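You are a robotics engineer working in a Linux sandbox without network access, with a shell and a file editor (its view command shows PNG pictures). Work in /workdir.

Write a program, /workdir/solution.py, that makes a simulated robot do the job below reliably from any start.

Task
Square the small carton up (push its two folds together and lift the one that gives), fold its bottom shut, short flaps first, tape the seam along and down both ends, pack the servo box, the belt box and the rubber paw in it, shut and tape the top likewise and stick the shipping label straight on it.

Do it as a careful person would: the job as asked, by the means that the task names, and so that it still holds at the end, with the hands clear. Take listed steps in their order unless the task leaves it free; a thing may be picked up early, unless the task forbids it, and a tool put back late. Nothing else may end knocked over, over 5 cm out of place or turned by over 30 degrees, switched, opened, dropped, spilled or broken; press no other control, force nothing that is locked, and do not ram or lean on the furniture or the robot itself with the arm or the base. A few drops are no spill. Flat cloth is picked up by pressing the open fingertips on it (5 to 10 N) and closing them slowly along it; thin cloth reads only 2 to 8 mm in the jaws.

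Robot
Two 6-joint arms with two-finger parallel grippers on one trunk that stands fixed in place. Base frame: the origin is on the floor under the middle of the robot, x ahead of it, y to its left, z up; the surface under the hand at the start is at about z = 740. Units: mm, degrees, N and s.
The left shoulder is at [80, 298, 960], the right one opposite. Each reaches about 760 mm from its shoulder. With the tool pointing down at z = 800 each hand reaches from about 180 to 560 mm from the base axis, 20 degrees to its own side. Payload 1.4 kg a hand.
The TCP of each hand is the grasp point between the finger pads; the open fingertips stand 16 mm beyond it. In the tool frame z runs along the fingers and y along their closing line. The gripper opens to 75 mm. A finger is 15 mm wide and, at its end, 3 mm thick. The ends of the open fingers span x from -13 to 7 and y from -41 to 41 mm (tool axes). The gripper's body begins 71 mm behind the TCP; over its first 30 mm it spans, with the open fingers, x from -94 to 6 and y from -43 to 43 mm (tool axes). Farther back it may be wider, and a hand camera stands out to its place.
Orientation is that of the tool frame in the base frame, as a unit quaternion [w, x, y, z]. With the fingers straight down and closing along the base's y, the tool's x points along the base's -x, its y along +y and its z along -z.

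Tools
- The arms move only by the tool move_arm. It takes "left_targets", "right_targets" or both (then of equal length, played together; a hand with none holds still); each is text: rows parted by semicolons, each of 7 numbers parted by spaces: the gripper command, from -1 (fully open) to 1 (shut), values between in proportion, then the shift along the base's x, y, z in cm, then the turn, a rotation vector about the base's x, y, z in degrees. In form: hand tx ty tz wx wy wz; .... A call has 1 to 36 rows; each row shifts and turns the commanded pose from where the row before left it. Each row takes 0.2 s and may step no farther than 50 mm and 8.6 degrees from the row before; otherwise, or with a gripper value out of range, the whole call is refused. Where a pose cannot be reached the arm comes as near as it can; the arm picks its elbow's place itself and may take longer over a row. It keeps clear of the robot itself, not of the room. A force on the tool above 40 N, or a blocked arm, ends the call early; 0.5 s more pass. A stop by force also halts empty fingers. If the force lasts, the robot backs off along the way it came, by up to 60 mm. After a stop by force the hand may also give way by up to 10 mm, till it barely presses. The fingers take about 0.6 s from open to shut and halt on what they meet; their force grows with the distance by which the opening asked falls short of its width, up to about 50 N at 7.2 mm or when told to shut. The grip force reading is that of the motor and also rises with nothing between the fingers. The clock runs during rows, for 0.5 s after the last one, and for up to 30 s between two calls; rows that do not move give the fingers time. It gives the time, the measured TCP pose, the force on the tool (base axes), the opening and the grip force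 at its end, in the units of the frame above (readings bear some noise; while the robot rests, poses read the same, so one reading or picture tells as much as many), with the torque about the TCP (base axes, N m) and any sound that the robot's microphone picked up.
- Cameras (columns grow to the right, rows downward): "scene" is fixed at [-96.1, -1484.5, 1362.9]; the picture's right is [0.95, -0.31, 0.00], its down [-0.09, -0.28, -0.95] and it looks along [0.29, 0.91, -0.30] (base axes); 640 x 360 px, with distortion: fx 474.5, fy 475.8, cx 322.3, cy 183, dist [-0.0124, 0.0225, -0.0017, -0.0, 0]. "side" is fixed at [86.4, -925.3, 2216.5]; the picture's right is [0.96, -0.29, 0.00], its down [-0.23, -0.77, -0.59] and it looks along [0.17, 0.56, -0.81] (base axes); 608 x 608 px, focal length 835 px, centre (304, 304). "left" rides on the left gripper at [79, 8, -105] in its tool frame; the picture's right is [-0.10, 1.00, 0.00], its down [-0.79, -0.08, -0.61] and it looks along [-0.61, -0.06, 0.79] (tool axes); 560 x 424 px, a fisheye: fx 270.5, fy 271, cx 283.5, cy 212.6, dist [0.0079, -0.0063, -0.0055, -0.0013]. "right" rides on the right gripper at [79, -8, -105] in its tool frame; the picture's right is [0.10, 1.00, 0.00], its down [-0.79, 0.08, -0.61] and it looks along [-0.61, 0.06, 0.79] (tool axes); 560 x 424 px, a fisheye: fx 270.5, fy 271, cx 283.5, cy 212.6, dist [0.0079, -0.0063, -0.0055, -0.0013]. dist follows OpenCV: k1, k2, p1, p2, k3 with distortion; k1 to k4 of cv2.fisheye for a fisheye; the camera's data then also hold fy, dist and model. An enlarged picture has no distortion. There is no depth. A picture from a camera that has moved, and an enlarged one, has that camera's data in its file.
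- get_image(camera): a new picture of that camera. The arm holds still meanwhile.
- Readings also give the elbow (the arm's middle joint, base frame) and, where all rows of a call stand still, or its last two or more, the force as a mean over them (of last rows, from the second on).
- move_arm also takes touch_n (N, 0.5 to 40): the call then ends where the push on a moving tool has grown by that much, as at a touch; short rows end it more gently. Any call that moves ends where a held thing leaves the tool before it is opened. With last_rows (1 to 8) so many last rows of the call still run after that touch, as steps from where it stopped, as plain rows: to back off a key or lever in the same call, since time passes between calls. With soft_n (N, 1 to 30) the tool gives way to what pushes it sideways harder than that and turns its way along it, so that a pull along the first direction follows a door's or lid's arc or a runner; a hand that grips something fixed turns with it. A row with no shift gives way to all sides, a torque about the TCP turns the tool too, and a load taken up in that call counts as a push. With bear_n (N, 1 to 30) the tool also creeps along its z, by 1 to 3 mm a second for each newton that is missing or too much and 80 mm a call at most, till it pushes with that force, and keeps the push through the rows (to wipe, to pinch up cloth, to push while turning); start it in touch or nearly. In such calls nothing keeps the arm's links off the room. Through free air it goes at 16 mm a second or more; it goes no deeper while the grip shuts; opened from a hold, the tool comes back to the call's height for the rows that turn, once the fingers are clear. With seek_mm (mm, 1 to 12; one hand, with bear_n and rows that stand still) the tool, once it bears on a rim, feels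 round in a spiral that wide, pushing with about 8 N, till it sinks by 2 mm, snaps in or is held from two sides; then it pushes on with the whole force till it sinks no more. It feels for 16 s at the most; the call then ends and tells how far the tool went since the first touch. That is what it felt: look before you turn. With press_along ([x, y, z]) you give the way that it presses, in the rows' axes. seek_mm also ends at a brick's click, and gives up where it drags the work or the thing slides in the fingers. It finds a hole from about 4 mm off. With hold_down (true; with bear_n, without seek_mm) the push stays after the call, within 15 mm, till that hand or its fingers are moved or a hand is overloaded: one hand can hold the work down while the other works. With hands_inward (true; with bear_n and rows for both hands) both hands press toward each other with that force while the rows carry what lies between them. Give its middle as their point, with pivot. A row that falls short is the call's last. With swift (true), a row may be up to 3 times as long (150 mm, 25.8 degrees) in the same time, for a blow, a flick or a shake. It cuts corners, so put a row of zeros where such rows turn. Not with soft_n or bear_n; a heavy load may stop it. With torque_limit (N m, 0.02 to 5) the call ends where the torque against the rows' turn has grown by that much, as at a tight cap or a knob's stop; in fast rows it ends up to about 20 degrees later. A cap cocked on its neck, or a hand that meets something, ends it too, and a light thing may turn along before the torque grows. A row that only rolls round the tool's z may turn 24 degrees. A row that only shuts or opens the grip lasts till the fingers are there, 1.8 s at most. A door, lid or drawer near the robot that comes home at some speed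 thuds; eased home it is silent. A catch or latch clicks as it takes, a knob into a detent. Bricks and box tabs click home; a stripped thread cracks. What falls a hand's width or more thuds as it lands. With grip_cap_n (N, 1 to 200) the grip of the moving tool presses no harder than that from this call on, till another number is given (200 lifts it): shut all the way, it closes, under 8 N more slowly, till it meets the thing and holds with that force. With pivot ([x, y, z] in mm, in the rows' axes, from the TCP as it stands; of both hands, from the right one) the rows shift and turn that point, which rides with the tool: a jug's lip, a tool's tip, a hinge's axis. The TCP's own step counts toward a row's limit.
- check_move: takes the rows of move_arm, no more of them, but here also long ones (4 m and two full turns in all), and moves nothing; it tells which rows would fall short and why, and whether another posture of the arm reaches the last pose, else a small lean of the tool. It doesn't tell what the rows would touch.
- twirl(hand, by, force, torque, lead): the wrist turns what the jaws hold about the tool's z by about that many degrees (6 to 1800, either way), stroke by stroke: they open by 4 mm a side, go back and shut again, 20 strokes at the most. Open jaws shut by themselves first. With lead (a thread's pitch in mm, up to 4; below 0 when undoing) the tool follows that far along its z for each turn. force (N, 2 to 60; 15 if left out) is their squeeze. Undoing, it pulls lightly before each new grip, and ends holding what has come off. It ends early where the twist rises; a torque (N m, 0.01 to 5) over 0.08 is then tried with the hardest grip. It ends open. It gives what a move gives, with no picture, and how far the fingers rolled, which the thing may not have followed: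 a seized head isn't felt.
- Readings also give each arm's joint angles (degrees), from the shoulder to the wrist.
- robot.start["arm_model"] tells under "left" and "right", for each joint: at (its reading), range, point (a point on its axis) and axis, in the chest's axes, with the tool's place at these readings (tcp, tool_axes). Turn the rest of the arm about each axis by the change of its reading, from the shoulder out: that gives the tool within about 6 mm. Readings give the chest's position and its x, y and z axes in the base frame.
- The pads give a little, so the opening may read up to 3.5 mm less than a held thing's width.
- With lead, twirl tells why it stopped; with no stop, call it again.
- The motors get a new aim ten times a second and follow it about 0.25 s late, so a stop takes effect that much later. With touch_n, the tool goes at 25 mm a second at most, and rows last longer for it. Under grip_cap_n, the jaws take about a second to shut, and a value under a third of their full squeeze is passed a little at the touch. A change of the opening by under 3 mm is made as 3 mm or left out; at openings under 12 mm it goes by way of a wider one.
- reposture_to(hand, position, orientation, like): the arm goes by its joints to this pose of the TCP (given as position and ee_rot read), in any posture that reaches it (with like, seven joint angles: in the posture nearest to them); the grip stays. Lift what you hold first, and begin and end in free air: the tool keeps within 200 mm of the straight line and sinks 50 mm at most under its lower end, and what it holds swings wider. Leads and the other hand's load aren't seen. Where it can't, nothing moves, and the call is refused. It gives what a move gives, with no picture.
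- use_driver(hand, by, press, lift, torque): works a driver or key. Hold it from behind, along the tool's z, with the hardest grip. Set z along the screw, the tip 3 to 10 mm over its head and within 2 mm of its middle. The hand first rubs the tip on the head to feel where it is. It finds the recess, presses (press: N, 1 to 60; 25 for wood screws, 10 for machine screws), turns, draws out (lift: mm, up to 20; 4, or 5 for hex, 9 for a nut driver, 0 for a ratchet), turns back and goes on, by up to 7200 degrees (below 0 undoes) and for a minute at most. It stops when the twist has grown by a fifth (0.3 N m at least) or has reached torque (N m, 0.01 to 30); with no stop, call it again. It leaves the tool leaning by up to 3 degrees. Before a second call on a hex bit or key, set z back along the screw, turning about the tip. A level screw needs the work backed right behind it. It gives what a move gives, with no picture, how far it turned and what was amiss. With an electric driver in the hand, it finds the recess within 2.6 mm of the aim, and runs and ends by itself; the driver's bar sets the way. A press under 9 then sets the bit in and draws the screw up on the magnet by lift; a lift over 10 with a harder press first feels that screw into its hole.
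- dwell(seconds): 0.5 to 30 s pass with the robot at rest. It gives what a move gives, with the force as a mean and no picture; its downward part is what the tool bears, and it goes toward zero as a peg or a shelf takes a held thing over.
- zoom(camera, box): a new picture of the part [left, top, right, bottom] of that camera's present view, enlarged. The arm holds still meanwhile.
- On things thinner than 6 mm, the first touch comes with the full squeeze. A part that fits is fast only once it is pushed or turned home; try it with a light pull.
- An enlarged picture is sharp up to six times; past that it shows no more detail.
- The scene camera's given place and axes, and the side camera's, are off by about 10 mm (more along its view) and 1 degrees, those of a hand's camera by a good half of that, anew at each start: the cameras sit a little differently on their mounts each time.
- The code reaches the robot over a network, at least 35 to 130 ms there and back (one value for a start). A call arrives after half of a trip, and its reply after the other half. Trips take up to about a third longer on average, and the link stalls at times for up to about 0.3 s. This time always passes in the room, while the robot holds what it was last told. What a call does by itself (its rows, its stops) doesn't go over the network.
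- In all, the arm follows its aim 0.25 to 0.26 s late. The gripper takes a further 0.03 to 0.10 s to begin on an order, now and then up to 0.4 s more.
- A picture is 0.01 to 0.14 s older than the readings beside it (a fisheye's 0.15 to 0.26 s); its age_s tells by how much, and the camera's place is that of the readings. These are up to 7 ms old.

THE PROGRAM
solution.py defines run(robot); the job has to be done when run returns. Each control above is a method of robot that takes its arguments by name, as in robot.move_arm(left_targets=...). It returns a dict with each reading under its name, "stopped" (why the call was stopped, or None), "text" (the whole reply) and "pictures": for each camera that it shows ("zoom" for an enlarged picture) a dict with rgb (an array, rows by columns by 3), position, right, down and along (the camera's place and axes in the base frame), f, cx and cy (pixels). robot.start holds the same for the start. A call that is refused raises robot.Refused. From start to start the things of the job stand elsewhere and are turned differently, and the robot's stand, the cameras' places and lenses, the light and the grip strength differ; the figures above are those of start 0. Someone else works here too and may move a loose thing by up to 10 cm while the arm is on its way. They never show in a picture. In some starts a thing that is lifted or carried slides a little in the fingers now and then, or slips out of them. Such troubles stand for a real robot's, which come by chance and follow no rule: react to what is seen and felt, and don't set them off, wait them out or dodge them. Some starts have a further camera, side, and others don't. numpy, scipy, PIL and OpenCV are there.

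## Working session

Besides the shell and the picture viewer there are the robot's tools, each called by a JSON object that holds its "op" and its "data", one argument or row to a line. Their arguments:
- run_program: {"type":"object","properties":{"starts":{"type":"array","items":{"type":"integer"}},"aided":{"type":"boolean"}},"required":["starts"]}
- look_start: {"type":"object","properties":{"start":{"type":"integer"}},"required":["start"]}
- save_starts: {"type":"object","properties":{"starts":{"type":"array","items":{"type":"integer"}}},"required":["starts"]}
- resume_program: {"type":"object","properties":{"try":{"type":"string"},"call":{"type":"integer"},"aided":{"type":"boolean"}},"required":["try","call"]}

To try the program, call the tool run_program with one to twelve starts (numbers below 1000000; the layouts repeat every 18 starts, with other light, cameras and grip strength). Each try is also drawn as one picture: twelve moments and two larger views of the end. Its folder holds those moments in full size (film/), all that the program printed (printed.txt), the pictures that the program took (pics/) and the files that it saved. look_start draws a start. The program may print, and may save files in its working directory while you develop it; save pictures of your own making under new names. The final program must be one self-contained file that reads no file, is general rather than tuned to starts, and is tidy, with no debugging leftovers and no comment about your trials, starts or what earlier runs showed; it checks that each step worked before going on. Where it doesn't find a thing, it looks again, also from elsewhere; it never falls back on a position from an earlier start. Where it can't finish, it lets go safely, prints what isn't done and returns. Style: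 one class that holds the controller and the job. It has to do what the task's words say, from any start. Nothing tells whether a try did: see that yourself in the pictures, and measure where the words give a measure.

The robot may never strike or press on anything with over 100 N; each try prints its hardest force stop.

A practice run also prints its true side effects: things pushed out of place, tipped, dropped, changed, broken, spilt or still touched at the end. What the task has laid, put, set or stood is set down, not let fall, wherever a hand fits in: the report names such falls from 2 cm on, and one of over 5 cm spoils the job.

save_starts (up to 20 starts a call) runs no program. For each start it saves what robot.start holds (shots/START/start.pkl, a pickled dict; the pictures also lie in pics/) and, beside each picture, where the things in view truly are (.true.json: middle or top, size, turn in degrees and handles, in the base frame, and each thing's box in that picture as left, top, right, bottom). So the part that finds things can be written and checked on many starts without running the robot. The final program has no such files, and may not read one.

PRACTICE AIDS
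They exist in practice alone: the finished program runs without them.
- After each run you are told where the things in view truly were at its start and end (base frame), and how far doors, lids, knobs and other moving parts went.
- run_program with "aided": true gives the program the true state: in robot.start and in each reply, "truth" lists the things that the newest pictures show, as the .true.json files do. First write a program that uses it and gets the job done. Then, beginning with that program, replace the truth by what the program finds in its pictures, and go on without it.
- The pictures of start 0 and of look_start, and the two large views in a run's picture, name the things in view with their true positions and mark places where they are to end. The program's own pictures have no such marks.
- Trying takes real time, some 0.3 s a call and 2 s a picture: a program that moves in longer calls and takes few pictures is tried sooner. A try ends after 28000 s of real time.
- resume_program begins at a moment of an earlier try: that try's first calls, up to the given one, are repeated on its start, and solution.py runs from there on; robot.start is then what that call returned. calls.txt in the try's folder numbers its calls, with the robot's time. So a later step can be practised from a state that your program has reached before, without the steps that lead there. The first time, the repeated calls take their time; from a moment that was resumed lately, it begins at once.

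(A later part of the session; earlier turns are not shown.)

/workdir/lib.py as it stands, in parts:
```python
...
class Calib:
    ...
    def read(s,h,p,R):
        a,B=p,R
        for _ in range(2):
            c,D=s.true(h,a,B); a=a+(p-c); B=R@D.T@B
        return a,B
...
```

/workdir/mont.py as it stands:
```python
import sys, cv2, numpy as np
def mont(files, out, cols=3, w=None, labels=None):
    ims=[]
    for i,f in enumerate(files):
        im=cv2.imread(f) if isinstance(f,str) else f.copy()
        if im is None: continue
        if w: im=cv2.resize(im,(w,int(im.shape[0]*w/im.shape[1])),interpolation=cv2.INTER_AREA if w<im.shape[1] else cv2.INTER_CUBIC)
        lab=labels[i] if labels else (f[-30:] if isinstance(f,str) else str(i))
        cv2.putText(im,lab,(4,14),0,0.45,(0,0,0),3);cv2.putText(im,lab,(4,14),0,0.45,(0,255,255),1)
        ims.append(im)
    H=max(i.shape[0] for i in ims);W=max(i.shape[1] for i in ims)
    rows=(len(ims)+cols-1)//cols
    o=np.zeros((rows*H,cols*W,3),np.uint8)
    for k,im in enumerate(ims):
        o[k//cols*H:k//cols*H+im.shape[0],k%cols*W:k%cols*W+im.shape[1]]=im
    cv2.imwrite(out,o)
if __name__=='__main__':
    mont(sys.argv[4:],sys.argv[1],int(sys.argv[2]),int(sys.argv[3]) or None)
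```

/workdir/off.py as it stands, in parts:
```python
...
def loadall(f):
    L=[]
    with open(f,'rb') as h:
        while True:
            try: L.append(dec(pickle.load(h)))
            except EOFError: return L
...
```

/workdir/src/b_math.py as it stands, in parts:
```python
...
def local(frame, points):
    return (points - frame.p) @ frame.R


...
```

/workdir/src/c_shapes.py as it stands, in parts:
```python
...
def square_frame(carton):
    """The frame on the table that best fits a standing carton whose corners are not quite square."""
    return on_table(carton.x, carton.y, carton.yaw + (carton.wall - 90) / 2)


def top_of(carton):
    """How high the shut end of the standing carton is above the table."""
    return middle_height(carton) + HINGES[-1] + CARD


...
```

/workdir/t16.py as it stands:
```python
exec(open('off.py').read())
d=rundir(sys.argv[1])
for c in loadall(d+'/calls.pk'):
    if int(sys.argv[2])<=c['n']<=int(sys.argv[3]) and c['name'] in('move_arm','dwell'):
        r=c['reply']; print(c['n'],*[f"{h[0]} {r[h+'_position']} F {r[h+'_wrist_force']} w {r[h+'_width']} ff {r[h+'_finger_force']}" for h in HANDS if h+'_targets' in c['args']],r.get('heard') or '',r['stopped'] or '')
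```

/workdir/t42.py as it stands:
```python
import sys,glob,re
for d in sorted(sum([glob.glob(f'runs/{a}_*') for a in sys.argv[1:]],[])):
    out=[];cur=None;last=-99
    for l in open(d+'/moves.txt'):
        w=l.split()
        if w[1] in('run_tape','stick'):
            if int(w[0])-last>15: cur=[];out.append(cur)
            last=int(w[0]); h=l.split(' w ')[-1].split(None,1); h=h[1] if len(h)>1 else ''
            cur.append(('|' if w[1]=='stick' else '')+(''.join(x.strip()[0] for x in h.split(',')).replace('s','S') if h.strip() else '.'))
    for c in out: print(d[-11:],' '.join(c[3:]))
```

```bash
cd /workdir && python3 t42.py 085 | cut -c1-160; diff <(sed -n '/def run_tape/,/def tape(self)/p' old/src_082/f_job.py) <(sed -n '/def run_tape/,/def tape(self)/p' src/f_job.py); awk '$1>=318 && $1<=328' runs/085_start74/moves.txt | cut -c1-160; grep "^3[12][0-9]" runs/085_start74/notes.txt | cut -c1-200; echo; awk '$1>=699 && $1<=709' runs/085_start86/moves.txt | cut -c1-160; grep "^\(69\|70\)[0-9]" runs/085_start86/notes.txt | cut -c1-200
```

```text
085_start73 |. |r . r r . . . r r r r r r r r r . . . . |. |r . r . S . .
085_start73 |. |r . r . . . . r r r r rr r r r r . . . . |. |r . r . . S . .
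085_start74 |. |. |. |.
085_start74 |. |r r . . . . . r r r r r r r r . . . . . |. |r r r . . S . .
085_start74 |. |r . r . . . . r r r r r r r r r . . . . |. |r . r . . S . .
085_start76 |. |r . r . . . . r r r r r r r r r . . . . |. |r . r . . S . .
085_start76 |. |r . r . . . . r . r r r r r r r . . . . |. |r . r Sr . .
085_start77 |. |r . r . . . . r r r r rr r r r r . . . . |. |r . r . S . .
085_start77 |. |r . r . . . . r r r r rr r r r r . . . . |. |r . rSr . S . .
085_start78 |. |r . r . . . . r r r r rr r r r r . . . . |. |r . r . . S . .
085_start78 |. |r . r . . . . r r r r r r r r r . . . . |. |r . r . . S . .
085_start80 |. |r . r . . . . r r r r rr r r r . . . . . |r . . . . S . .
085_start80 |r . r . . . . r . r r rr r r r . . . . . |. |. |r r r . . S . .
085_start80 |r . r . . . . r . r r r r rr r . . . . . |. |. |r . r . . S . .
085_start83 |. |r . r . . . . r r r r r rr r r r . . . . |. |r . r . . S . .
085_start83 |. |r . r . . . . r r r r r r r r r . . . . |r . . . . S . .
085_start83 |. |r . . r . . . r r r r rr r r r r . . . . |. |r . r . . S . .
085_start85 |. |r . r . . . . r r r r rr r r r r . . . . |. |r . r . S . .
085_start86 |r . r r . . . . Sr r r r r r r . . . . . |. |. |. |r r r . . . . S . .
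085_start86 |. |. |. |.
085_start86 |. |r . r . . . . r r r r r r r r r . . . . |. |. |r . r Sr . .
085_start87 |. |r . r . . . . r r r r rr r r r r . . . . |. |r . r . . S . .
085_start87 |. |r . r . . . . r r r r rr r r r r . . . . |. |r . r . . S . .
085_start88 |. |r . . r . . . r r r r r r r r r . . . . |. |r . r . S . .
085_start88 |. |r . r . . . . r . rr r r r r r r . . . . |. |r . r . . S . .
085_start89 |. |r . r . r . . r r r r rr r r r r . . . . |. |. |r r r . . S . .
085_start89 |. |r . r . . . . r r r r rr r r r r . . . . |. |r . r . . S . .
22c22
<             roll(x, -30, -5, step=10, gain=gain)
---
>             roll(x, -39, -5, step=10, gain=gain)
24c24
<         press = stick(120, -30, -5)
---
>         press = stick(120, -39, -5)
27c27
<         for z in (-21, -14):
---
>         for z in (-30, -21, -14):
45c45
<         for z in (-33, -53):
---
>         for z in (-31, -44):
48c48
<             roll(-122, -53, lean, 3, 180)
---
>             roll(-122, -44, lean, 3, 180)
51c51
<         roll(-142, -50, lean, step=10, gain=0)
---
>         roll(-142, -41, lean, step=10, gain=0)
321 run_tape | r at 549 -183 874 miss 2 -5 3 lag 1 -3 2 -1 -0 0 F 4 -1 -2 w 21.9 
322 run_tape | r at 541 -181 877 miss 1 -2 -0 lag 2 -4 2 -1 -0 0 F 4 -2 -2 w 21.9 
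323 run_tape | r at 541 -180 877 miss -2 0 -0 lag 1 -4 2 -1 -0 0 F 3 -1 -3 w 21.9 
324 stick | r at 537 -178 877 miss -7 3 -1 lag 1 -5 2 -1 0 0 F 8 -4 -3 w 21.9 
325 stick | r at 536 -178 879 miss -6 3 -3 lag 1 -5 0 -0 1 -0 F 2 -2 -6 w 21.9 
326 stick | r at 534 -177 880 miss -4 3 -4 lag 1 -5 -2 -0 1 -0 F 3 -3 -4 w 21.9 
327 stick | r at 534 -177 880 miss -4 2 -3 lag 0 -5 -4 -0 1 -0 F 4 -3 -4 w 21.9 
320   in hand [-3.7  0.   1.2] [ 0.  -6.1  0. ] False
327   TROUBLE the tape does not take hold ['attempt', 'once', 'run_tape']

702 run_tape | r at 539 -145 810 miss 1 -1 -8 lag 1 -1 -5 -0 0 0 F 2 0 -4 w 21.8 
703 run_tape | r at 539 -142 803 miss -8 2 -1 lag -3 1 -6 -0 1 0 F 3 -1 -3 w 21.8 
704 run_tape | r at 538 -143 799 miss -11 6 3 lag -7 2 -5 0 1 1 F 6 -1 -5 w 21.8 
705 stick | r at 537 -138 799 miss -18 7 3 lag -8 1 -3 1 3 1 F 11 -3 -4 w 21.9 
706 stick | r at 535 -138 805 miss -16 6 -3 lag -9 -1 -4 1 4 1 F 2 -3 -6 w 21.9 
707 stick | r at 533 -137 805 miss -15 6 -3 lag -10 -3 -6 2 5 1 F 3 -3 -5 w 21.9 
708 stick | r at 532 -137 805 miss -13 5 -3 lag -11 -4 -8 2 5 0 F 2 -2 -5 w 21.9 
701   in hand [-0.5  0.  -0.1] [ 0. -2.  0.] False
708   TROUBLE the tape does not take hold ['attempt', 'once', 'run_tape']
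```

```bash
cd /workdir && cat t42.py t43.py t44.py t15.py | head -80; cat devx.py | head -90
```

```text
import sys,glob,re
for d in sorted(sum([glob.glob(f'runs/{a}_*') for a in sys.argv[1:]],[])):
    out=[];cur=None;last=-99
    for l in open(d+'/moves.txt'):
        w=l.split()
        if w[1] in('run_tape','stick'):
            if int(w[0])-last>15: cur=[];out.append(cur)
            last=int(w[0]); h=l.split(' w ')[-1].split(None,1); h=h[1] if len(h)>1 else ''
            cur.append(('|' if w[1]=='stick' else '')+(''.join(x.strip()[0] for x in h.split(',')).replace('s','S') if h.strip() else '.'))
    for c in out: print(d[-11:],' '.join(c[3:]))
exec(open('off.py').read())
# close-ups of the far-end tab from the see_tape views
ims=[]
for a in sys.argv[1:]:
    d=rundir(a); ns=[int(l.split()[0]) for l in open(d+'/notes.txt') if 'tape seen' in l]; V=load_views(a)
    for n in ns:
        vs=[v for v in V if n-7<=v.n<=n and v.hand=='left']
        if not vs: continue
        v=vs[-1]; c=[f['after'] for f in loadall(d+'/fits.pk') if max(f['views'])<=n][-1]
        fr=square_frame(c); top=top_of(c)
        yy,zz=np.meshgrid(np.linspace(80,-80,240),np.linspace(12,-108,180))
        P=at(fr,-LENGTH/2-CARD,yy,top+zz); uv=pixels(v,local(v,P)).astype(np.float32)
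        im=cv2.remap(v.rgb[:,:,::-1],uv[...,0],uv[...,1],cv2.INTER_CUBIC); im=np.clip(im*(110/np.median(im.mean(-1))),0,255).astype(np.uint8)
        for z in range(0,101,10): cv2.line(im,(0,int((12+z)*1.5)),(14 if z%50==0 else 6,int((12+z)*1.5)),(255,255,0))
        cv2.putText(im,f'{a[-2:]}:{n}',(20,12),0,.45,(255,255,255)); ims.append(im)
while len(ims)%6: ims.append(0*ims[0])
cv2.imwrite('v/a.png',np.vstack([np.hstack(ims[i:i+6]) for i in range(0,len(ims),6)]))
exec(open('off.py').read())
# close-ups of the far-end tab from the see_tape views
ims=[]
for a in sys.argv[1:]:
    d=rundir(a); ns=[int(l.split()[0]) for l in open(d+'/notes.txt') if 'tape seen' in l]; V=load_views(a)
    for n in ns:
        vs=[v for v in V if n-7<=v.n<=n and v.hand=='right']
        if not vs: continue
        v=vs[-1]; c=[f['after'] for f in loadall(d+'/fits.pk') if max(f['views'])<=n][-1]
        fr=square_frame(c); top=top_of(c)
        yy,zz=np.meshgrid(np.linspace(80,-80,240),np.linspace(12,-108,180))
        P=at(fr,LENGTH/2+CARD,-yy,top+zz); uv=pixels(v,local(v,P)).astype(np.float32)
        im=cv2.remap(v.rgb[:,:,::-1],uv[...,0],uv[...,1],cv2.INTER_CUBIC); im=np.clip(im*(110/np.median(im.mean(-1))),0,255).astype(np.uint8)
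        for z in range(0,101,10): cv2.line(im,(0,int((12+z)*1.5)),(14 if z%50==0 else 6,int((12+z)*1.5)),(255,255,0))
        cv2.putText(im,f'{a[-2:]}:{n}',(20,12),0,.45,(255,255,255)); ims.append(im)
while len(ims)%6: ims.append(0*ims[0])
cv2.imwrite('v/a.png',np.vstack([np.hstack(ims[i:i+6]) for i in range(0,len(ims),6)]))
exec(open('off.py').read())
ims=[]
for a in sys.argv[1:]:
    r,*ns=a.split(':'); V={v.n:v for v in load_views(r)}
    for n in ns: ims.append(masked(V[int(n)]))
while len(ims)%3: ims.append(0*ims[0])
cv2.imwrite('v/a.png',np.vstack([np.hstack(ims[i:i+3]) for i in range(0,len(ims),3)]))
def true_numbers(T, c):
    """the carton's numbers from truth, for the posture that c claims"""
    t = T['small carton']; g = lambda k: T[k]['now'] if k in T else np.nan
    a = next((v for v in (g('left wall'), g('right wall'), 180 - g('back wall')) if not np.isnan(v)), 90); F = on_table(*t['centre'][:2], t['yaw'])
    if not c.shut: p = at(F, 76 * cosd(a), 0 if c.lying else 76.75 * sind(a), 0); fl = [g(f'{w} bottom flap') for w in ('left', 'right', 'front', 'back')]
    else: a = 180 - a; p = at(F, -76 * cosd(a), 0 if c.lying else -76.75 * sind(a), 0); fl = [g(f'{w} top flap') for w in ('left', 'right', 'back', 'front')]
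    return np.r_[p[:2], t['yaw'], a, fl]
def fmt(a): return ' '.join(f'{x:.0f}' for x in a)
class Dev(Base):
    def calibrate(s, views):
        points = super().calibrate(views); dump('survey.pk', dict(errors=s.errors, points=points, poses=[(v.n, v.p, v.R) for v in views])); return points
    def take_stock(s, *a):
        super().take_stock(*a); note('bench', s.bench, 'gun', s.gun, 'carton', fmt(s.carton[:3]))
    def fit_carton(s, views, *a, **k):
        before = s.carton; t = time.process_time(); score = super().fit_carton(views, *a, **k); n = carton_numbers(s.carton)
        dump('fits.pk', dict(views=[v.n for v in views], before=before, after=s.carton, score=score, truth=dict(s.robot.truth), tag=s.robot.tag, wood=s.wood))
        tr = f' true {fmt(true_numbers(s.robot.truth, s.carton))} z {s.robot.truth["small carton"]["centre"][2]:.0f}' if 'small carton' in s.robot.truth else ''
        note(s.robot.n, f'  carton {score:.2f} guess {fmt(carton_numbers(before))} fit {fmt(n)}{tr} {time.process_time() - t:.1f}s'); return score
    def fit_gun(s, views, *a):
        ok = super().fit_gun(views, *a); t = s.robot.truth.get('red tape gun'); note(s.robot.n, '  gun', ok, fmt(s.gun), t and (t['centre'], t['yaw'], t['tilt'])); return ok
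    def gun_in_hand(s, held):
        h = super().gun_in_hand(held); note(s.robot.n, '  in hand', h.p - held.p, rotvec(h.R @ held.R.T), h is held); return h
    def drive(s, *a, **k):
        try: m = super().drive(*a, **k)
        except BaseException as e:
            with open('moves.txt', 'a') as f: print(s.robot.n, 'FAILED', e, file=f)
            raise
        with open('moves.txt', 'a') as f:
            fr = sys._getframe(1); fr = fr.f_back if fr.f_code.co_name in ('settle', 'roll', 'swing') else fr
            print(s.robot.n, fr.f_code.co_name, *[f"| {h[0]} at {fmt(at(s.pose(h), *(k[h][-1] if isinstance(k[h], list) else k[h]).tip))} miss {fmt(m[h])} lag {fmt(s.lag[h])} F {fmt(s.reading[h + '_wrist_force'])} w {s.width(h):.1f}" for h in m], s.heard, file=f)
        return m
    def steps(s):
        def shown(i, name, step):
            def go():
                try: step()
                finally:
                    if OPT.get('shots', 1): s.shot(f's{s.index}')
            return go
        return [(n, shown(i, n, f)) for i, (n, f) in enumerate(super().steps())]
import sys
_Dev = Dev
class Dev(_Dev):
    def spot(s, view, thing, near, within):
        ok = super().spot(view, thing, near, within); t = s.robot.truth.get(thing.name.replace('label', 'shipping label')); g = s.sights.get(thing.name)
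        note(s.robot.n, '  spot', thing.name, ok, ok and f'{fmt(g.p)} {yaw_of(g):.1f} {g.size}', t and (t['centre'], t['yaw'], t['tilt'])); return ok
    def see_tape(s):
        super().see_tape(); note(s.robot.n, '  tape seen', s.carton.taped, s.sealed)
    def let_go(s):
        note(s.robot.n, '  TROUBLE', str(sys.exc_info()[1])[:150], [f.name for f in traceback.extract_tb(sys.exc_info()[2]) if f.name not in ('go', 'drive', 'play', '<lambda>', 'insist')][-3:]); super().let_go()
```

```bash
cd /workdir && show(){ grep -n "run_tape\|stick " runs/$1/moves.txt | awk -v a=$2 -v b=$3 -F: '{split($2,w," "); if (w[1]>=a && w[1]<=b) print $2}' | cut -c1-130; }; grep "tape seen\|in hand" runs/085_start80/notes.txt runs/085_start83/notes.txt runs/085_start86/notes.txt | cut -c1-120; python3 t43.py 085_start80 085_start83 085_start86 085_start74 085_start77 085_start76; cp v/a.png v/far.png; python3 t44.py 085_start80 085_start83 085_start86 085_start74 085_start77 085_start76; python3 -c "
import cv2,numpy as np
cv2.imwrite('v/a.png',np.vstack([cv2.imread('v/far.png'),cv2.imread('v/a.png')]))"
```

```text
runs/085_start80/notes.txt:302   in hand [ 2.6  0.  -0.3] [0. 0. 0.] False
runs/085_start80/notes.txt:359   tape seen True False
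runs/085_start80/notes.txt:383   in hand [ 1.9  0.  -0.1] [ 0.  -0.6  0. ] False
runs/085_start80/notes.txt:441   tape seen True True
runs/085_start80/notes.txt:769   in hand [ 1.6  0.  -0.6] [-0.  -0.8  0. ] False
runs/085_start80/notes.txt:826   tape seen True True
runs/085_start83/notes.txt:315   in hand [ 2.3 -0.  -4.5] [ 0.  -1.5  0. ] False
runs/085_start83/notes.txt:371   tape seen True True
runs/085_start83/notes.txt:719   in hand [ 4.9  0.  -3.3] [ 0.  -0.9  0. ] False
runs/085_start83/notes.txt:776   tape seen True False
runs/085_start83/notes.txt:800   in hand [ 1.9 -0.  -4.5] [ 0.  -1.4  0. ] False
runs/085_start83/notes.txt:857   tape seen True True
runs/085_start86/notes.txt:302   in hand [-0.2 -0.   0.4] [ 0.  -1.4  0. ] False
runs/085_start86/notes.txt:361   tape seen True True
runs/085_start86/notes.txt:701   in hand [-0.5  0.  -0.1] [ 0. -2.  0.] False
runs/085_start86/notes.txt:725   tape seen False False
runs/085_start86/notes.txt:765   in hand [-1.2  0.   2.2] [ 0.  -1.8  0. ] False
runs/085_start86/notes.txt:821   tape seen True True/workdir/t43.py:13: RuntimeWarning: divide by zero encountered in scalar divide
  im=cv2.remap(v.rgb[:,:,::-1],uv[...,0],uv[...,1],cv2.INTER_CUBIC); im=np.clip(im*(110/np.median(im.mean(-1))),0,255).astype(np.uint8)
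/workdir/t43.py:13: RuntimeWarning: invalid value encountered in multiply
  im=cv2.remap(v.rgb[:,:,::-1],uv[...,0],uv[...,1],cv2.INTER_CUBIC); im=np.clip(im*(110/np.median(im.mean(-1))),0,255).astype(np.uint8)
/workdir/t43.py:13: RuntimeWarning: invalid value encountered in cast
  im=cv2.remap(v.rgb[:,:,::-1],uv[...,0],uv[...,1],cv2.INTER_CUBIC); im=np.clip(im*(110/np.median(im.mean(-1))),0,255).astype(np.uint8)
```

View /workdir/v/a.png

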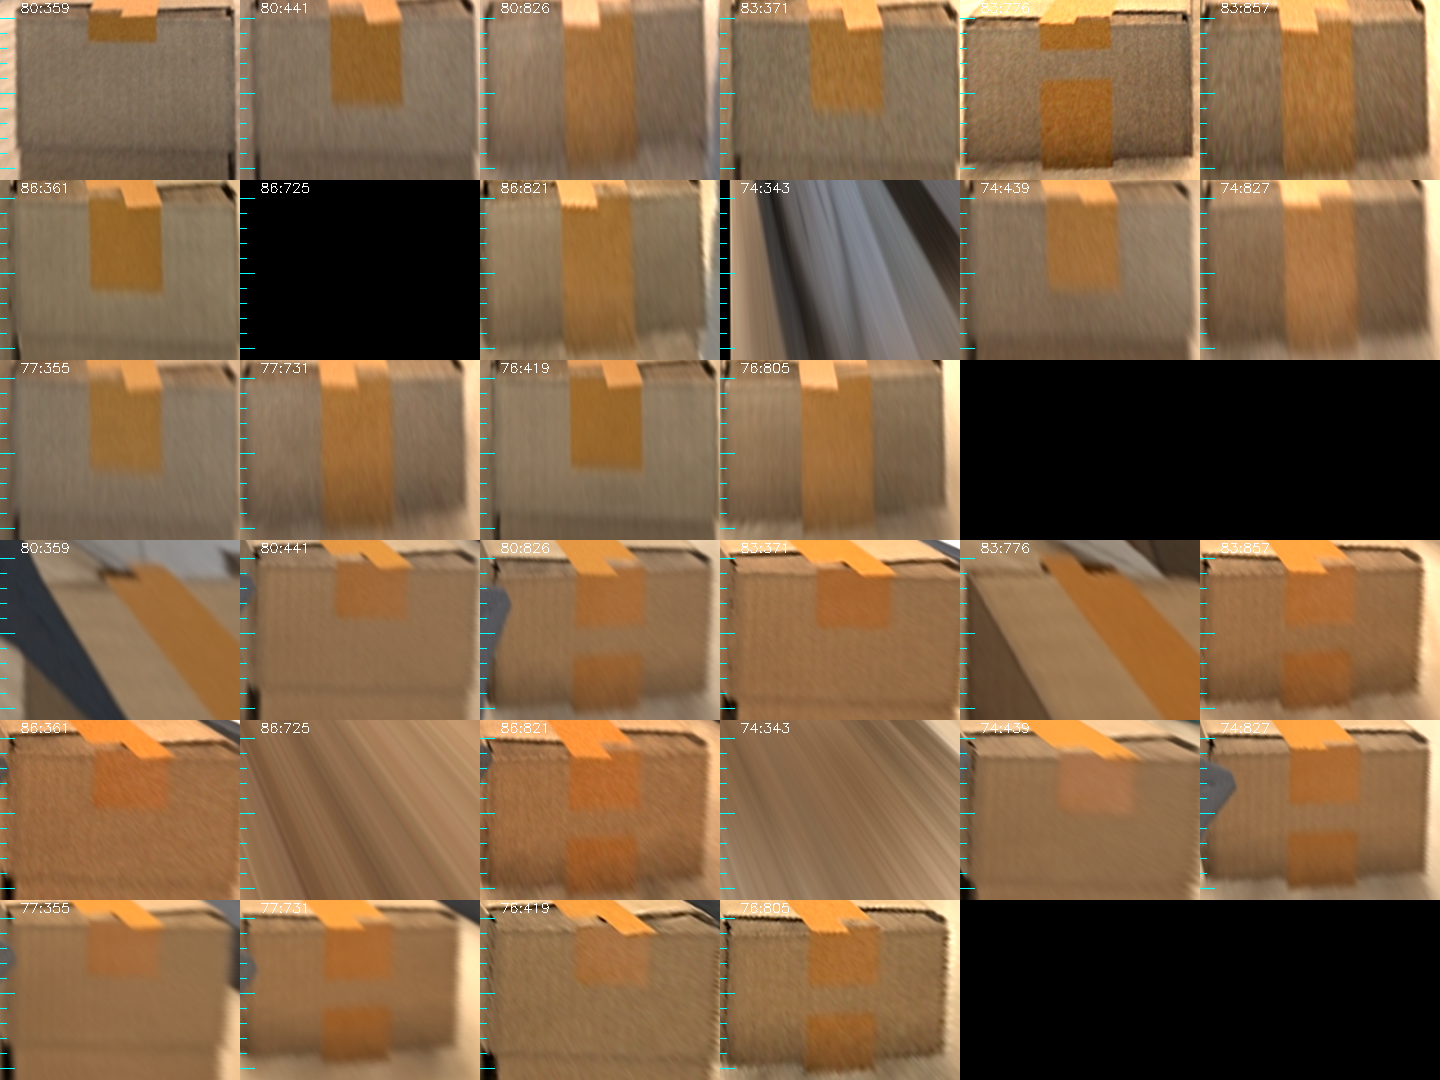

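```bash
cd /workdir && show(){ awk -v a=$2 -v b=$3 '$1>=a && $1<=b && ($2=="run_tape"||$2=="stick")' runs/$1/moves.txt | cut -c1-130; echo; }; show 085_start80 333 345;  show 085_start83 750 762; show 085_start83 346 358; show 085_start86 303 322
```

```text
333 run_tape | r at 320 -19 886 miss -6 9 -2 lag 8 1 -2 0 0 1 F -3 4 -3 w 21.8 
334 run_tape | r at 321 -18 871 miss -7 8 1 lag 9 3 -2 1 0 1 F -3 1 -3 w 21.8 
335 run_tape | r at 324 -12 873 miss -10 2 -1 lag 8 1 -2 0 0 1 F -0 1 -6 w 21.8 
336 run_tape | r at 323 -13 873 miss -9 3 -2 lag 7 0 -3 0 1 1 F -1 2 -6 w 21.8 
337 run_tape | r at 323 -10 873 miss -9 0 -2 lag 6 -1 -4 -0 1 1 F -2 2 -6 w 21.8 snap
338 run_tape | r at 302 3 876 miss -4 -3 -2 lag 6 -1 -4 -0 1 1 F -0 -2 -5 w 21.8 
341 run_tape | r at 294 9 959 miss -4 -4 1 lag 6 -1 -4 -0 1 1 F 1 -2 -8 w 21.8 

750 run_tape | r at 326 -39 810 miss -1 5 1 lag 4 9 -2 1 -1 1 F -3 2 -3 w 21.8 
751 run_tape | r at 326 -39 797 miss -1 5 1 lag 4 10 -1 1 -1 1 F -3 2 -2 w 21.8 
752 run_tape | r at 330 -33 801 miss -5 -1 -4 lag 4 9 -3 1 -0 1 F -3 1 -3 w 21.8 
753 run_tape | r at 329 -36 799 miss -4 1 -2 lag 3 8 -5 1 0 1 F -2 1 -5 w 21.8 
754 run_tape | r at 329 -34 797 miss -4 -1 -0 lag 3 7 -5 1 0 1 F -4 2 -5 w 21.8 snap
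755 run_tape | r at 311 -23 800 miss -4 -1 -0 lag 3 7 -5 1 0 1 F 0 -4 -5 w 21.8 
758 run_tape | r at 305 -19 884 miss -5 -1 2 lag 3 7 -5 1 0 1 F 1 4 -6 w 21.8 

346 stick | r at 329 -36 896 miss -4 8 2 lag 4 6 2 1 -0 1 F -5 4 -3 w 21.8 rip
347 run_tape | r at 333 -38 886 miss -7 9 -2 lag 5 7 1 1 -0 2 F -4 4 -1 w 21.8 
348 run_tape | r at 333 -37 872 miss -7 8 -0 lag 6 9 0 1 -0 2 F -4 2 -1 w 21.8 rip
349 run_tape | r at 336 -32 872 miss -10 4 -0 lag 5 8 0 1 0 2 F -2 2 -7 w 21.8 
350 run_tape | r at 335 -33 871 miss -10 5 0 lag 5 7 0 1 1 2 F -1 2 -5 w 21.8 
351 run_tape | r at 334 -31 871 miss -9 3 0 lag 4 6 0 1 1 2 F -3 1 -6 w 21.8 snap
352 run_tape | r at 315 -15 877 miss -6 -3 -2 lag 4 6 0 1 1 2 F -1 -1 -6 w 21.8 
355 run_tape | r at 309 -8 958 miss -7 -5 3 lag 4 6 0 1 1 2 F 1 -0 -8 w 21.8 

303 run_tape | r at 532 -148 875 miss 2 -1 1 lag 1 -1 1 -0 -0 0 F 7 -1 -3 w 21.9 
304 run_tape | r at 530 -146 878 miss -4 3 -1 lag -1 1 0 -0 -0 0 F 5 -1 -3 w 21.9 
305 run_tape | r at 530 -145 878 miss -9 5 -1 lag -3 2 -0 -0 0 1 F 1 0 -4 w 21.9 
306 stick | r at 528 -142 878 miss -15 7 -2 lag -4 1 -1 0 1 1 F 7 -2 -4 w 21.8 rip
307 run_tape | r at 528 -140 888 miss -17 7 -3 lag -5 -0 -2 1 3 1 F 4 -3 -5 w 21.8 
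308 run_tape | r at 529 -140 903 miss -17 7 -8 lag -6 -2 -7 1 4 1 F 2 -3 -6 w 21.8 rip
309 run_tape | r at 525 -136 915 miss -13 3 -14 lag -8 -4 -13 1 5 0 F 2 -2 -3 w 21.8 rip
310 run_tape | r at 521 -136 919 miss -10 3 -10 lag -8 -4 -13 1 5 0 F -1 -1 -2 w 21.9 
311 run_tape | r at 502 -126 938 miss 6 -5 -10 lag -3 2 -0 1 5 0 F -3 0 -6 w 21.9 
312 run_tape | r at 476 -112 926 miss 17 -8 2 lag 2 -0 0 0 3 0 F 3 0 -4 w 21.9 
313 run_tape | r at 475 -114 920 miss 17 -6 3 lag 10 -3 0 -0 -0 -0 F 3 -1 6 w 21.8 
314 run_tape | r at 467 -105 920 miss 9 -4 3 lag 15 -5 0 -1 -2 -1 F 4 -1 5 w 21.8 snap, rip
320 run_tape | r at 452 -90 919 miss 4 -4 3 lag 17 -7 0 -1 -2 -1 F 2 -0 5 w 21.8 rip
321 run_tape | r at 440 -76 920 miss -7 -2 3 lag 13 -8 0 -1 -2 -1 F 2 -1 4 w 21.8 rip
322 run_tape | r at 413 -58 921 miss -5 -3 2 lag 11 -10 0 -1 -2 -1 F 2 -0 4 w 21.8 rip
```

```bash
cd /workdir && cat > t46.py <<'EOF'
# for each tape run: the roller's miss along the wall normal in the stick phase and after
exec(open('off.py').read())
import re
for d in sorted(sum([glob.glob(f'runs/{a}_*') for a in sys.argv[1:]],[])):
    fits=loadall(d+'/fits.pk'); L=[l for l in open(d+'/moves.txt') if l.split()[1] in('run_tape','stick')]
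    runs=[];last=-99
    for l in L:
        n=int(l.split()[0])
        if n-last>15: runs.append([])
        last=n; runs[-1].append(l)
    hand={int(l.split()[0]):l.split('in hand')[1].split('False')[0] for l in open(d+'/notes.txt') if 'in hand' in l}
    for r in runs:
        n0=int(r[0].split()[0]); c=[f['after'] for f in fits if max(f['views'])<=n0][-1]; fr=square_frame(c); top=top_of(c)
        out=[]
        for l in r:
            m=re.match(r'(\d+) (\w+) \| r at (.*?) miss (.*?) lag (.*?) F (.*?) w \S+(.*)',l)
            p=local(fr,np.array(m[3].split(),float)); out.append((m[2]=='stick',p[0],p[2]-top,''.join(x.strip()[0] for x in m[7].split(',') if x.strip()).replace('s','S')))
        f=lambda o:f"{'|' if o[0] else ''}{abs(o[1]):.0f}{o[3]}"
        near=[o for o in out[2:] if o[1]>100 and o[2]<-8]; far=[o for o in out if o[1]<-100 and o[2]<-8]
        hv=re.findall(r'-?[\d.]+(?:e-?\d+)?',hand.get(n0-1,''))
        print(d[-2:],n0,'rot',hv[4] if hv else '','near',' '.join(map(f,near)).ljust(42),'far',' '.join(map(f,far[1:8])))
EOF
python3 t46.py 083 085 2>&1 | cut -c1-170
```

```text
54 324 rot 0.5 near 132 |129 |127r 126r                        far 133 |116 |114r 114 114r 115 114S
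54 716 rot 0.5 near 133 |129 |127r 126r 126 128                far 130 |118 |117r 116 117rSr 116 116
55 316 rot -0.9 near 132 |127 |124r 124r 124                    far 129 |118 |117r 113r 114r 115 114
55 395 rot -2.2 near 132 |127 |125r 124r                        far 130 |117 |116r 116r 116r 116 116
55 780 rot 0.5 near 132 |126 |124r 122r 123                    far 128 |120 |120r 119r 120rSr 121 120
57 314 rot 0.7 near 131 |128 |126r 125r 125                    far 131 |115 |114r 114 114r 115 115
57 686 rot -1.9 near 132 |124 |121r 121r 120 124                far 129 |121 |120r 120 121rSr 121 120
60 304 rot 1.4 near 130 |125 |124r 123r 123                    far 130 |116 |115r 114r 115r 116 116
60 671 rot -1.1 near 130 |126 |124r 123r 122 126                far 131 |118 |118r 118 118rSr 119 119
61 317 rot -0.3 near 130 |127 |125r 123r 124                    far 130 |114 |113r 112r 114r 115 115
61 714 rot -1.2 near 131 |128 |125r 124r 125                    far 130 |116 |115r 115r 116r 117Sr 138
62 304 rot 0.6 near 131 |125 |124r 123r 123                    far 132 |113 |112 |111r 111r 112r 113
62 675 rot 0.7 near 134 |129 |128r 127r 127 129                far 129 |112 |111 |110r 110r 111rSr 112
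63 305 rot -2.6 near 131 |125 |123r 122 122r                    far 129 |117 |116r 117 116r 117 117
63 682 rot 0.6 near 129 |126 |124r 123r 123 126                far 131 |116 |115r 115 115rSr 116r 116S
63 756 rot 1.6 near 130 |127 |125r 123r 123 126                far 129 |117 |116r 116 116rSr 117 117
64 359 rot -0.6 near 130 |125 |124r 123r 123                    far 130 |123 |123r 117 118r 118 118
64 757 rot 0. near 132 |125 |124r 122r 123 125                far 132 |122 |121r 120 121rSr 122 122
65 312 rot -1.2 near 131 |124 |122r 121r 121                    far 131 |122 |122r 120 120r 120 119
65 685 rot -0.5 near 132 |124 |121r 120 120r 124                far 130 |120 |119r 119 120rSr 120 120
66 316 rot -0.8 near 131 |124 |123r 122r 122                    far 131 |120 |119r 119 119r 120 119
66 715 rot -0.5 near 131 |128 |125r 125r 125 128                far 130 |120 |119r 119 120rSr 120 119
69 315 rot -1.2 near 131 |126 |124r 123r 123                    far 131 |114 |113 |113r 113r 113r 114
69 727 rot -1.2 near 132 |128 |126r 125r 125 128                far 130 |116 |115 |114r 114 115rSr 115
71 320 rot 0.3 near 129 |127 |124r 123r 123                    far 130 |115 |114r 114r 114r 115 115
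71 699 rot 1.2 near 131 |126 |124r 123r 122 125                far 130 |119 |118r 117 118rSr 118 118
73 332 rot -2.1 near 130 |126 |124r 123 123r                    far 129 |117 |116r 116 117r 117 116S
73 712 rot -0.9 near 131 |128 |126r 125 124r 124                far 131 |120 |119r 119 119r 119 119
74 321 rot -6.1 near 132 |128 |127 |125 |125                    far 
74 383 rot 0.3 near 131 |127 |125r 124r 124 124                far 131 |117 |115r 115r 116r 116 116
74 773 rot 0.8 near 129 |126 |123r 122 122r 122 125            far 132 |119 |118r 118 118r 119 119
76 364 rot 0. near 130 |126 |125r 123 123r 123                far 130 |114 |113r 114 114r 115 114
76 751 rot 1. near 129 |125 |123r 121 121r 122 125            far 129 |118 |117r 116 117r 117Sr 138
77 301 rot 0.2 near 130 |127 |124r 124 124r 124                far 131 |114 |113r 113 113r 113 113S
77 677 rot 1.8 near 131 |127 |124r 123 124r 123 126            far 132 |114 |112r 112 113rSr 112 112S
78 302 rot -0.3 near 130 |127 |125r 125 124r 124                far 132 |116 |114r 115 116r 116 116
78 706 rot -0.9 near 132 |128 |125r 124 124r 124 127            far 132 |118 |117r 117 116r 118 117
80 303 rot 0. near 131 |128 |127r 126 125r 125                far 132 |112r 112 112 113 113 114S
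80 384 rot -0.6 near 134 |131r 128 129r                         far 131 |111 |109 |110r 109r 110r 110
80 770 rot -0.8 near 136 |132r 131 131r 131 133                 far 133 |113 |110 |110r 111 111r 112
83 316 rot -1.5 near 132 |125 |124r 122 122r 122                far 129 |116 |115r 110 111r 111 111
83 720 rot -0.9 near 131 |124 |122r 120 120r 120 124            far 130 |118r 118 118 118 117 118S
83 801 rot -1.4 near 132 |126 |124r 123 123 123r 125            far 129 |116 |115r 115 116r 115 115
85 306 rot 1.1 near 134 |128 |126r 126 125r 125                far 128 |116 |114r 114 115r 114 114S
86 303 rot -1.4 near 140 |136r 135 136r                         far 138 133 |106 |105 |104 |103r 103r
86 702 rot -2. near 142 |139 |137 |135 |134                    far 
86 766 rot -1.8 near 132 |129 |127r 126 127r 126                far 131 |114 |112 |111r 112 112r 113Sr
87 301 rot -2.3 near 130 |127 |125r 124 123r 123                far 130 |117 |115r 115 116r 116 116
87 680 rot -2. near 131 |127 |125r 124 124r 124 127            far 130 |118 |117r 117 118r 118 118
88 458 rot 0.6 near 130 |124 |123r 121 121 121r                far 130 |120 |119r 118 118r 118 118S
88 860 rot 0.7 near 130 |124 |121r 120 120r 120 123            far 130 |121 |120r 121 120r 121 120
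89 301 rot -1.3 near 133 |129 |128r 126 126r 126                far 130 |113 |112 |112r 111r 110r 111
89 688 rot 2. near 131 |128 |127r 126 126r 125 129            far 130 |115 |114r 114 114r 115 115
```

```bash
cd /workdir && python3 t16.py 085_start86 702 716 | cut -c1-120; python3 t16.py 085_start74 321 335 | cut -c1-120; grep "carton 0" runs/085_start86/notes.txt | awk '($1>270&&$1<365)||($1>660&&$1<770)' | cut -c1-170; python3 t15.py 085_start74:320:382 085_start86:701:765:302 085_start73:331
```

```text
702 r [592.0, -167.5, 1007.1] F [2.1, 0.4, -3.7] w 21.8 ff 55.1  
703 r [591.2, -162.1, 1000.9] F [2.6, -1.0, -3.4] w 21.8 ff 55.6  
704 r [589.1, -161.8, 997.3] F [5.7, -0.9, -4.7] w 21.8 ff 55.1  
705 r [581.9, -155.0, 998.9] F [10.6, -3.3, -4.4] w 21.9 ff 55.0  
706 r [582.7, -154.9, 1004.2] F [1.6, -2.9, -5.6] w 21.9 ff 54.8  
707 r [583.6, -155.7, 1004.0] F [3.4, -2.7, -4.8] w 21.9 ff 54.9  
708 r [585.3, -157.3, 1002.8] F [2.1, -1.6, -4.9] w 21.9 ff 55.3  
709 l [392.5, -51.9, 868.5] F [-2.5, 2.8, 4.6] w 46.2 ff 0.2 rip 
710 l [374.0, -40.5, 961.1] F [0.8, 0.6, -1.3] w 46.1 ff 0.1  
711 r [454.4, -450.9, 895.0] F [-1.5, 1.9, -4.2] w 21.9 ff 54.9 snap 
712 r [426.9, -479.7, 888.4] F [-2.0, 2.1, -4.6] w 21.9 ff 54.7  
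713 r [428.8, -482.2, 841.7] F [0.2, 0.5, -2.2] w 21.9 ff 55.2  
714 r [426.0, -483.0, 832.8] F [-1.7, 1.5, -3.4] w 21.9 ff 55.0  
715 r [427.6, -483.5, 833.7] F [-2.9, 1.9, -3.8] w 21.9 ff 55.3  
716 r [351.4, -650.0, 791.7] F [-1.3, 2.2, -3.5] w 21.9 ff 55.0  
321 r [593.0, -222.1, 1052.1] F [4.5, -1.4, -2.1] w 21.9 ff 53.9  
322 r [584.4, -217.5, 1055.3] F [4.5, -1.8, -1.7] w 21.9 ff 54.3  
323 r [582.6, -215.8, 1055.7] F [3.0, -0.9, -2.9] w 21.9 ff 53.8  
324 r [575.8, -211.3, 1057.3] F [7.5, -3.9, -3.2] w 21.9 ff 54.4  
325 r [574.9, -210.6, 1059.0] F [2.4, -2.4, -6.3] w 21.9 ff 54.3  
326 r [575.7, -211.0, 1059.8] F [3.3, -2.7, -4.1] w 21.9 ff 53.9  
327 r [575.8, -210.8, 1059.1] F [4.3, -2.6, -3.6] w 21.9 ff 53.7  
328 l [377.2, -100.8, 939.7] F [-1.5, 2.7, 4.1] w 46.4 ff 0.7  
329 l [358.2, -89.2, 1040.0] F [-2.8, 3.7, -3.1] w 46.2 ff 0.1  
330 r [423.1, -465.9, 897.7] F [-1.7, 1.8, -3.6] w 21.9 ff 53.8  
331 r [410.1, -480.8, 890.8] F [0.5, -1.0, -3.9] w 21.9 ff 53.9  
332 r [408.7, -480.1, 841.1] F [1.2, 0.1, -2.8] w 21.9 ff 54.1  
333 r [406.7, -479.4, 834.3] F [-0.6, 1.4, -2.8] w 21.9 ff 53.9  
334 r [428.0, -641.5, 788.0] F [-3.8, 3.9, -3.3] w 21.9 ff 54.3  
335 r [427.5, -641.8, 762.4] F [-0.3, 0.1, 0.1] w 21.9 ff 53.9  
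278   carton 0.30 guess 423 -80 -32 87 98 101 48 50 fit 426 -73 -31 87 97 102 49 50 true 441 -75 -31 87 99 100 48 50 z 864 2.5s
290   carton 0.24 guess 426 -73 -31 87 90 90 90 90 fit 415 -66 -32 83 90 90 92 91 true 441 -73 -31 87 99 100 90 90 z 864 3.5s
359   carton 0.31 guess 415 -66 -32 83 90 90 90 90 fit 425 -65 -28 86 90 90 90 90 true 443 -66 -28 87 99 99 90 90 z 864 1.6s
675   carton 0.34 guess 425 -69 -34 92 98 101 48 50 fit 430 -70 -30 92 98 101 50 50 true 448 -71 -30 93 99 99 49 50 z 790 1.7s
686   carton 0.31 guess 430 -70 -30 92 90 90 90 90 fit 419 -64 -31 84 -8 92 92 90 true 448 -71 -30 93 99 99 90 90 z 790 3.1s
725   carton 0.30 guess 419 -64 -31 84 90 90 90 90 fit 317 -6 -43 93 90 90 90 90 true 337 -8 -43 93 99 98 53 53 z 790 1.8s
725   carton 0.36 guess 317 -6 -43 93 90 90 90 90 fit 318 -6 -43 93 92 96 54 52 true 337 -8 -43 93 99 98 53 53 z 790 4.0s
741   carton 0.32 guess 425 -70 -33 93 92 96 54 52 fit 414 -72 -30 92 94 100 54 52 true 433 -75 -30 92 99 98 53 52 z 790 2.6s
752   carton 0.27 guess 414 -72 -30 92 90 90 90 90 fit 412 -71 -30 92 90 90 90 90 true 433 -75 -30 93 98 98 90 90 z 790 2.0s
```

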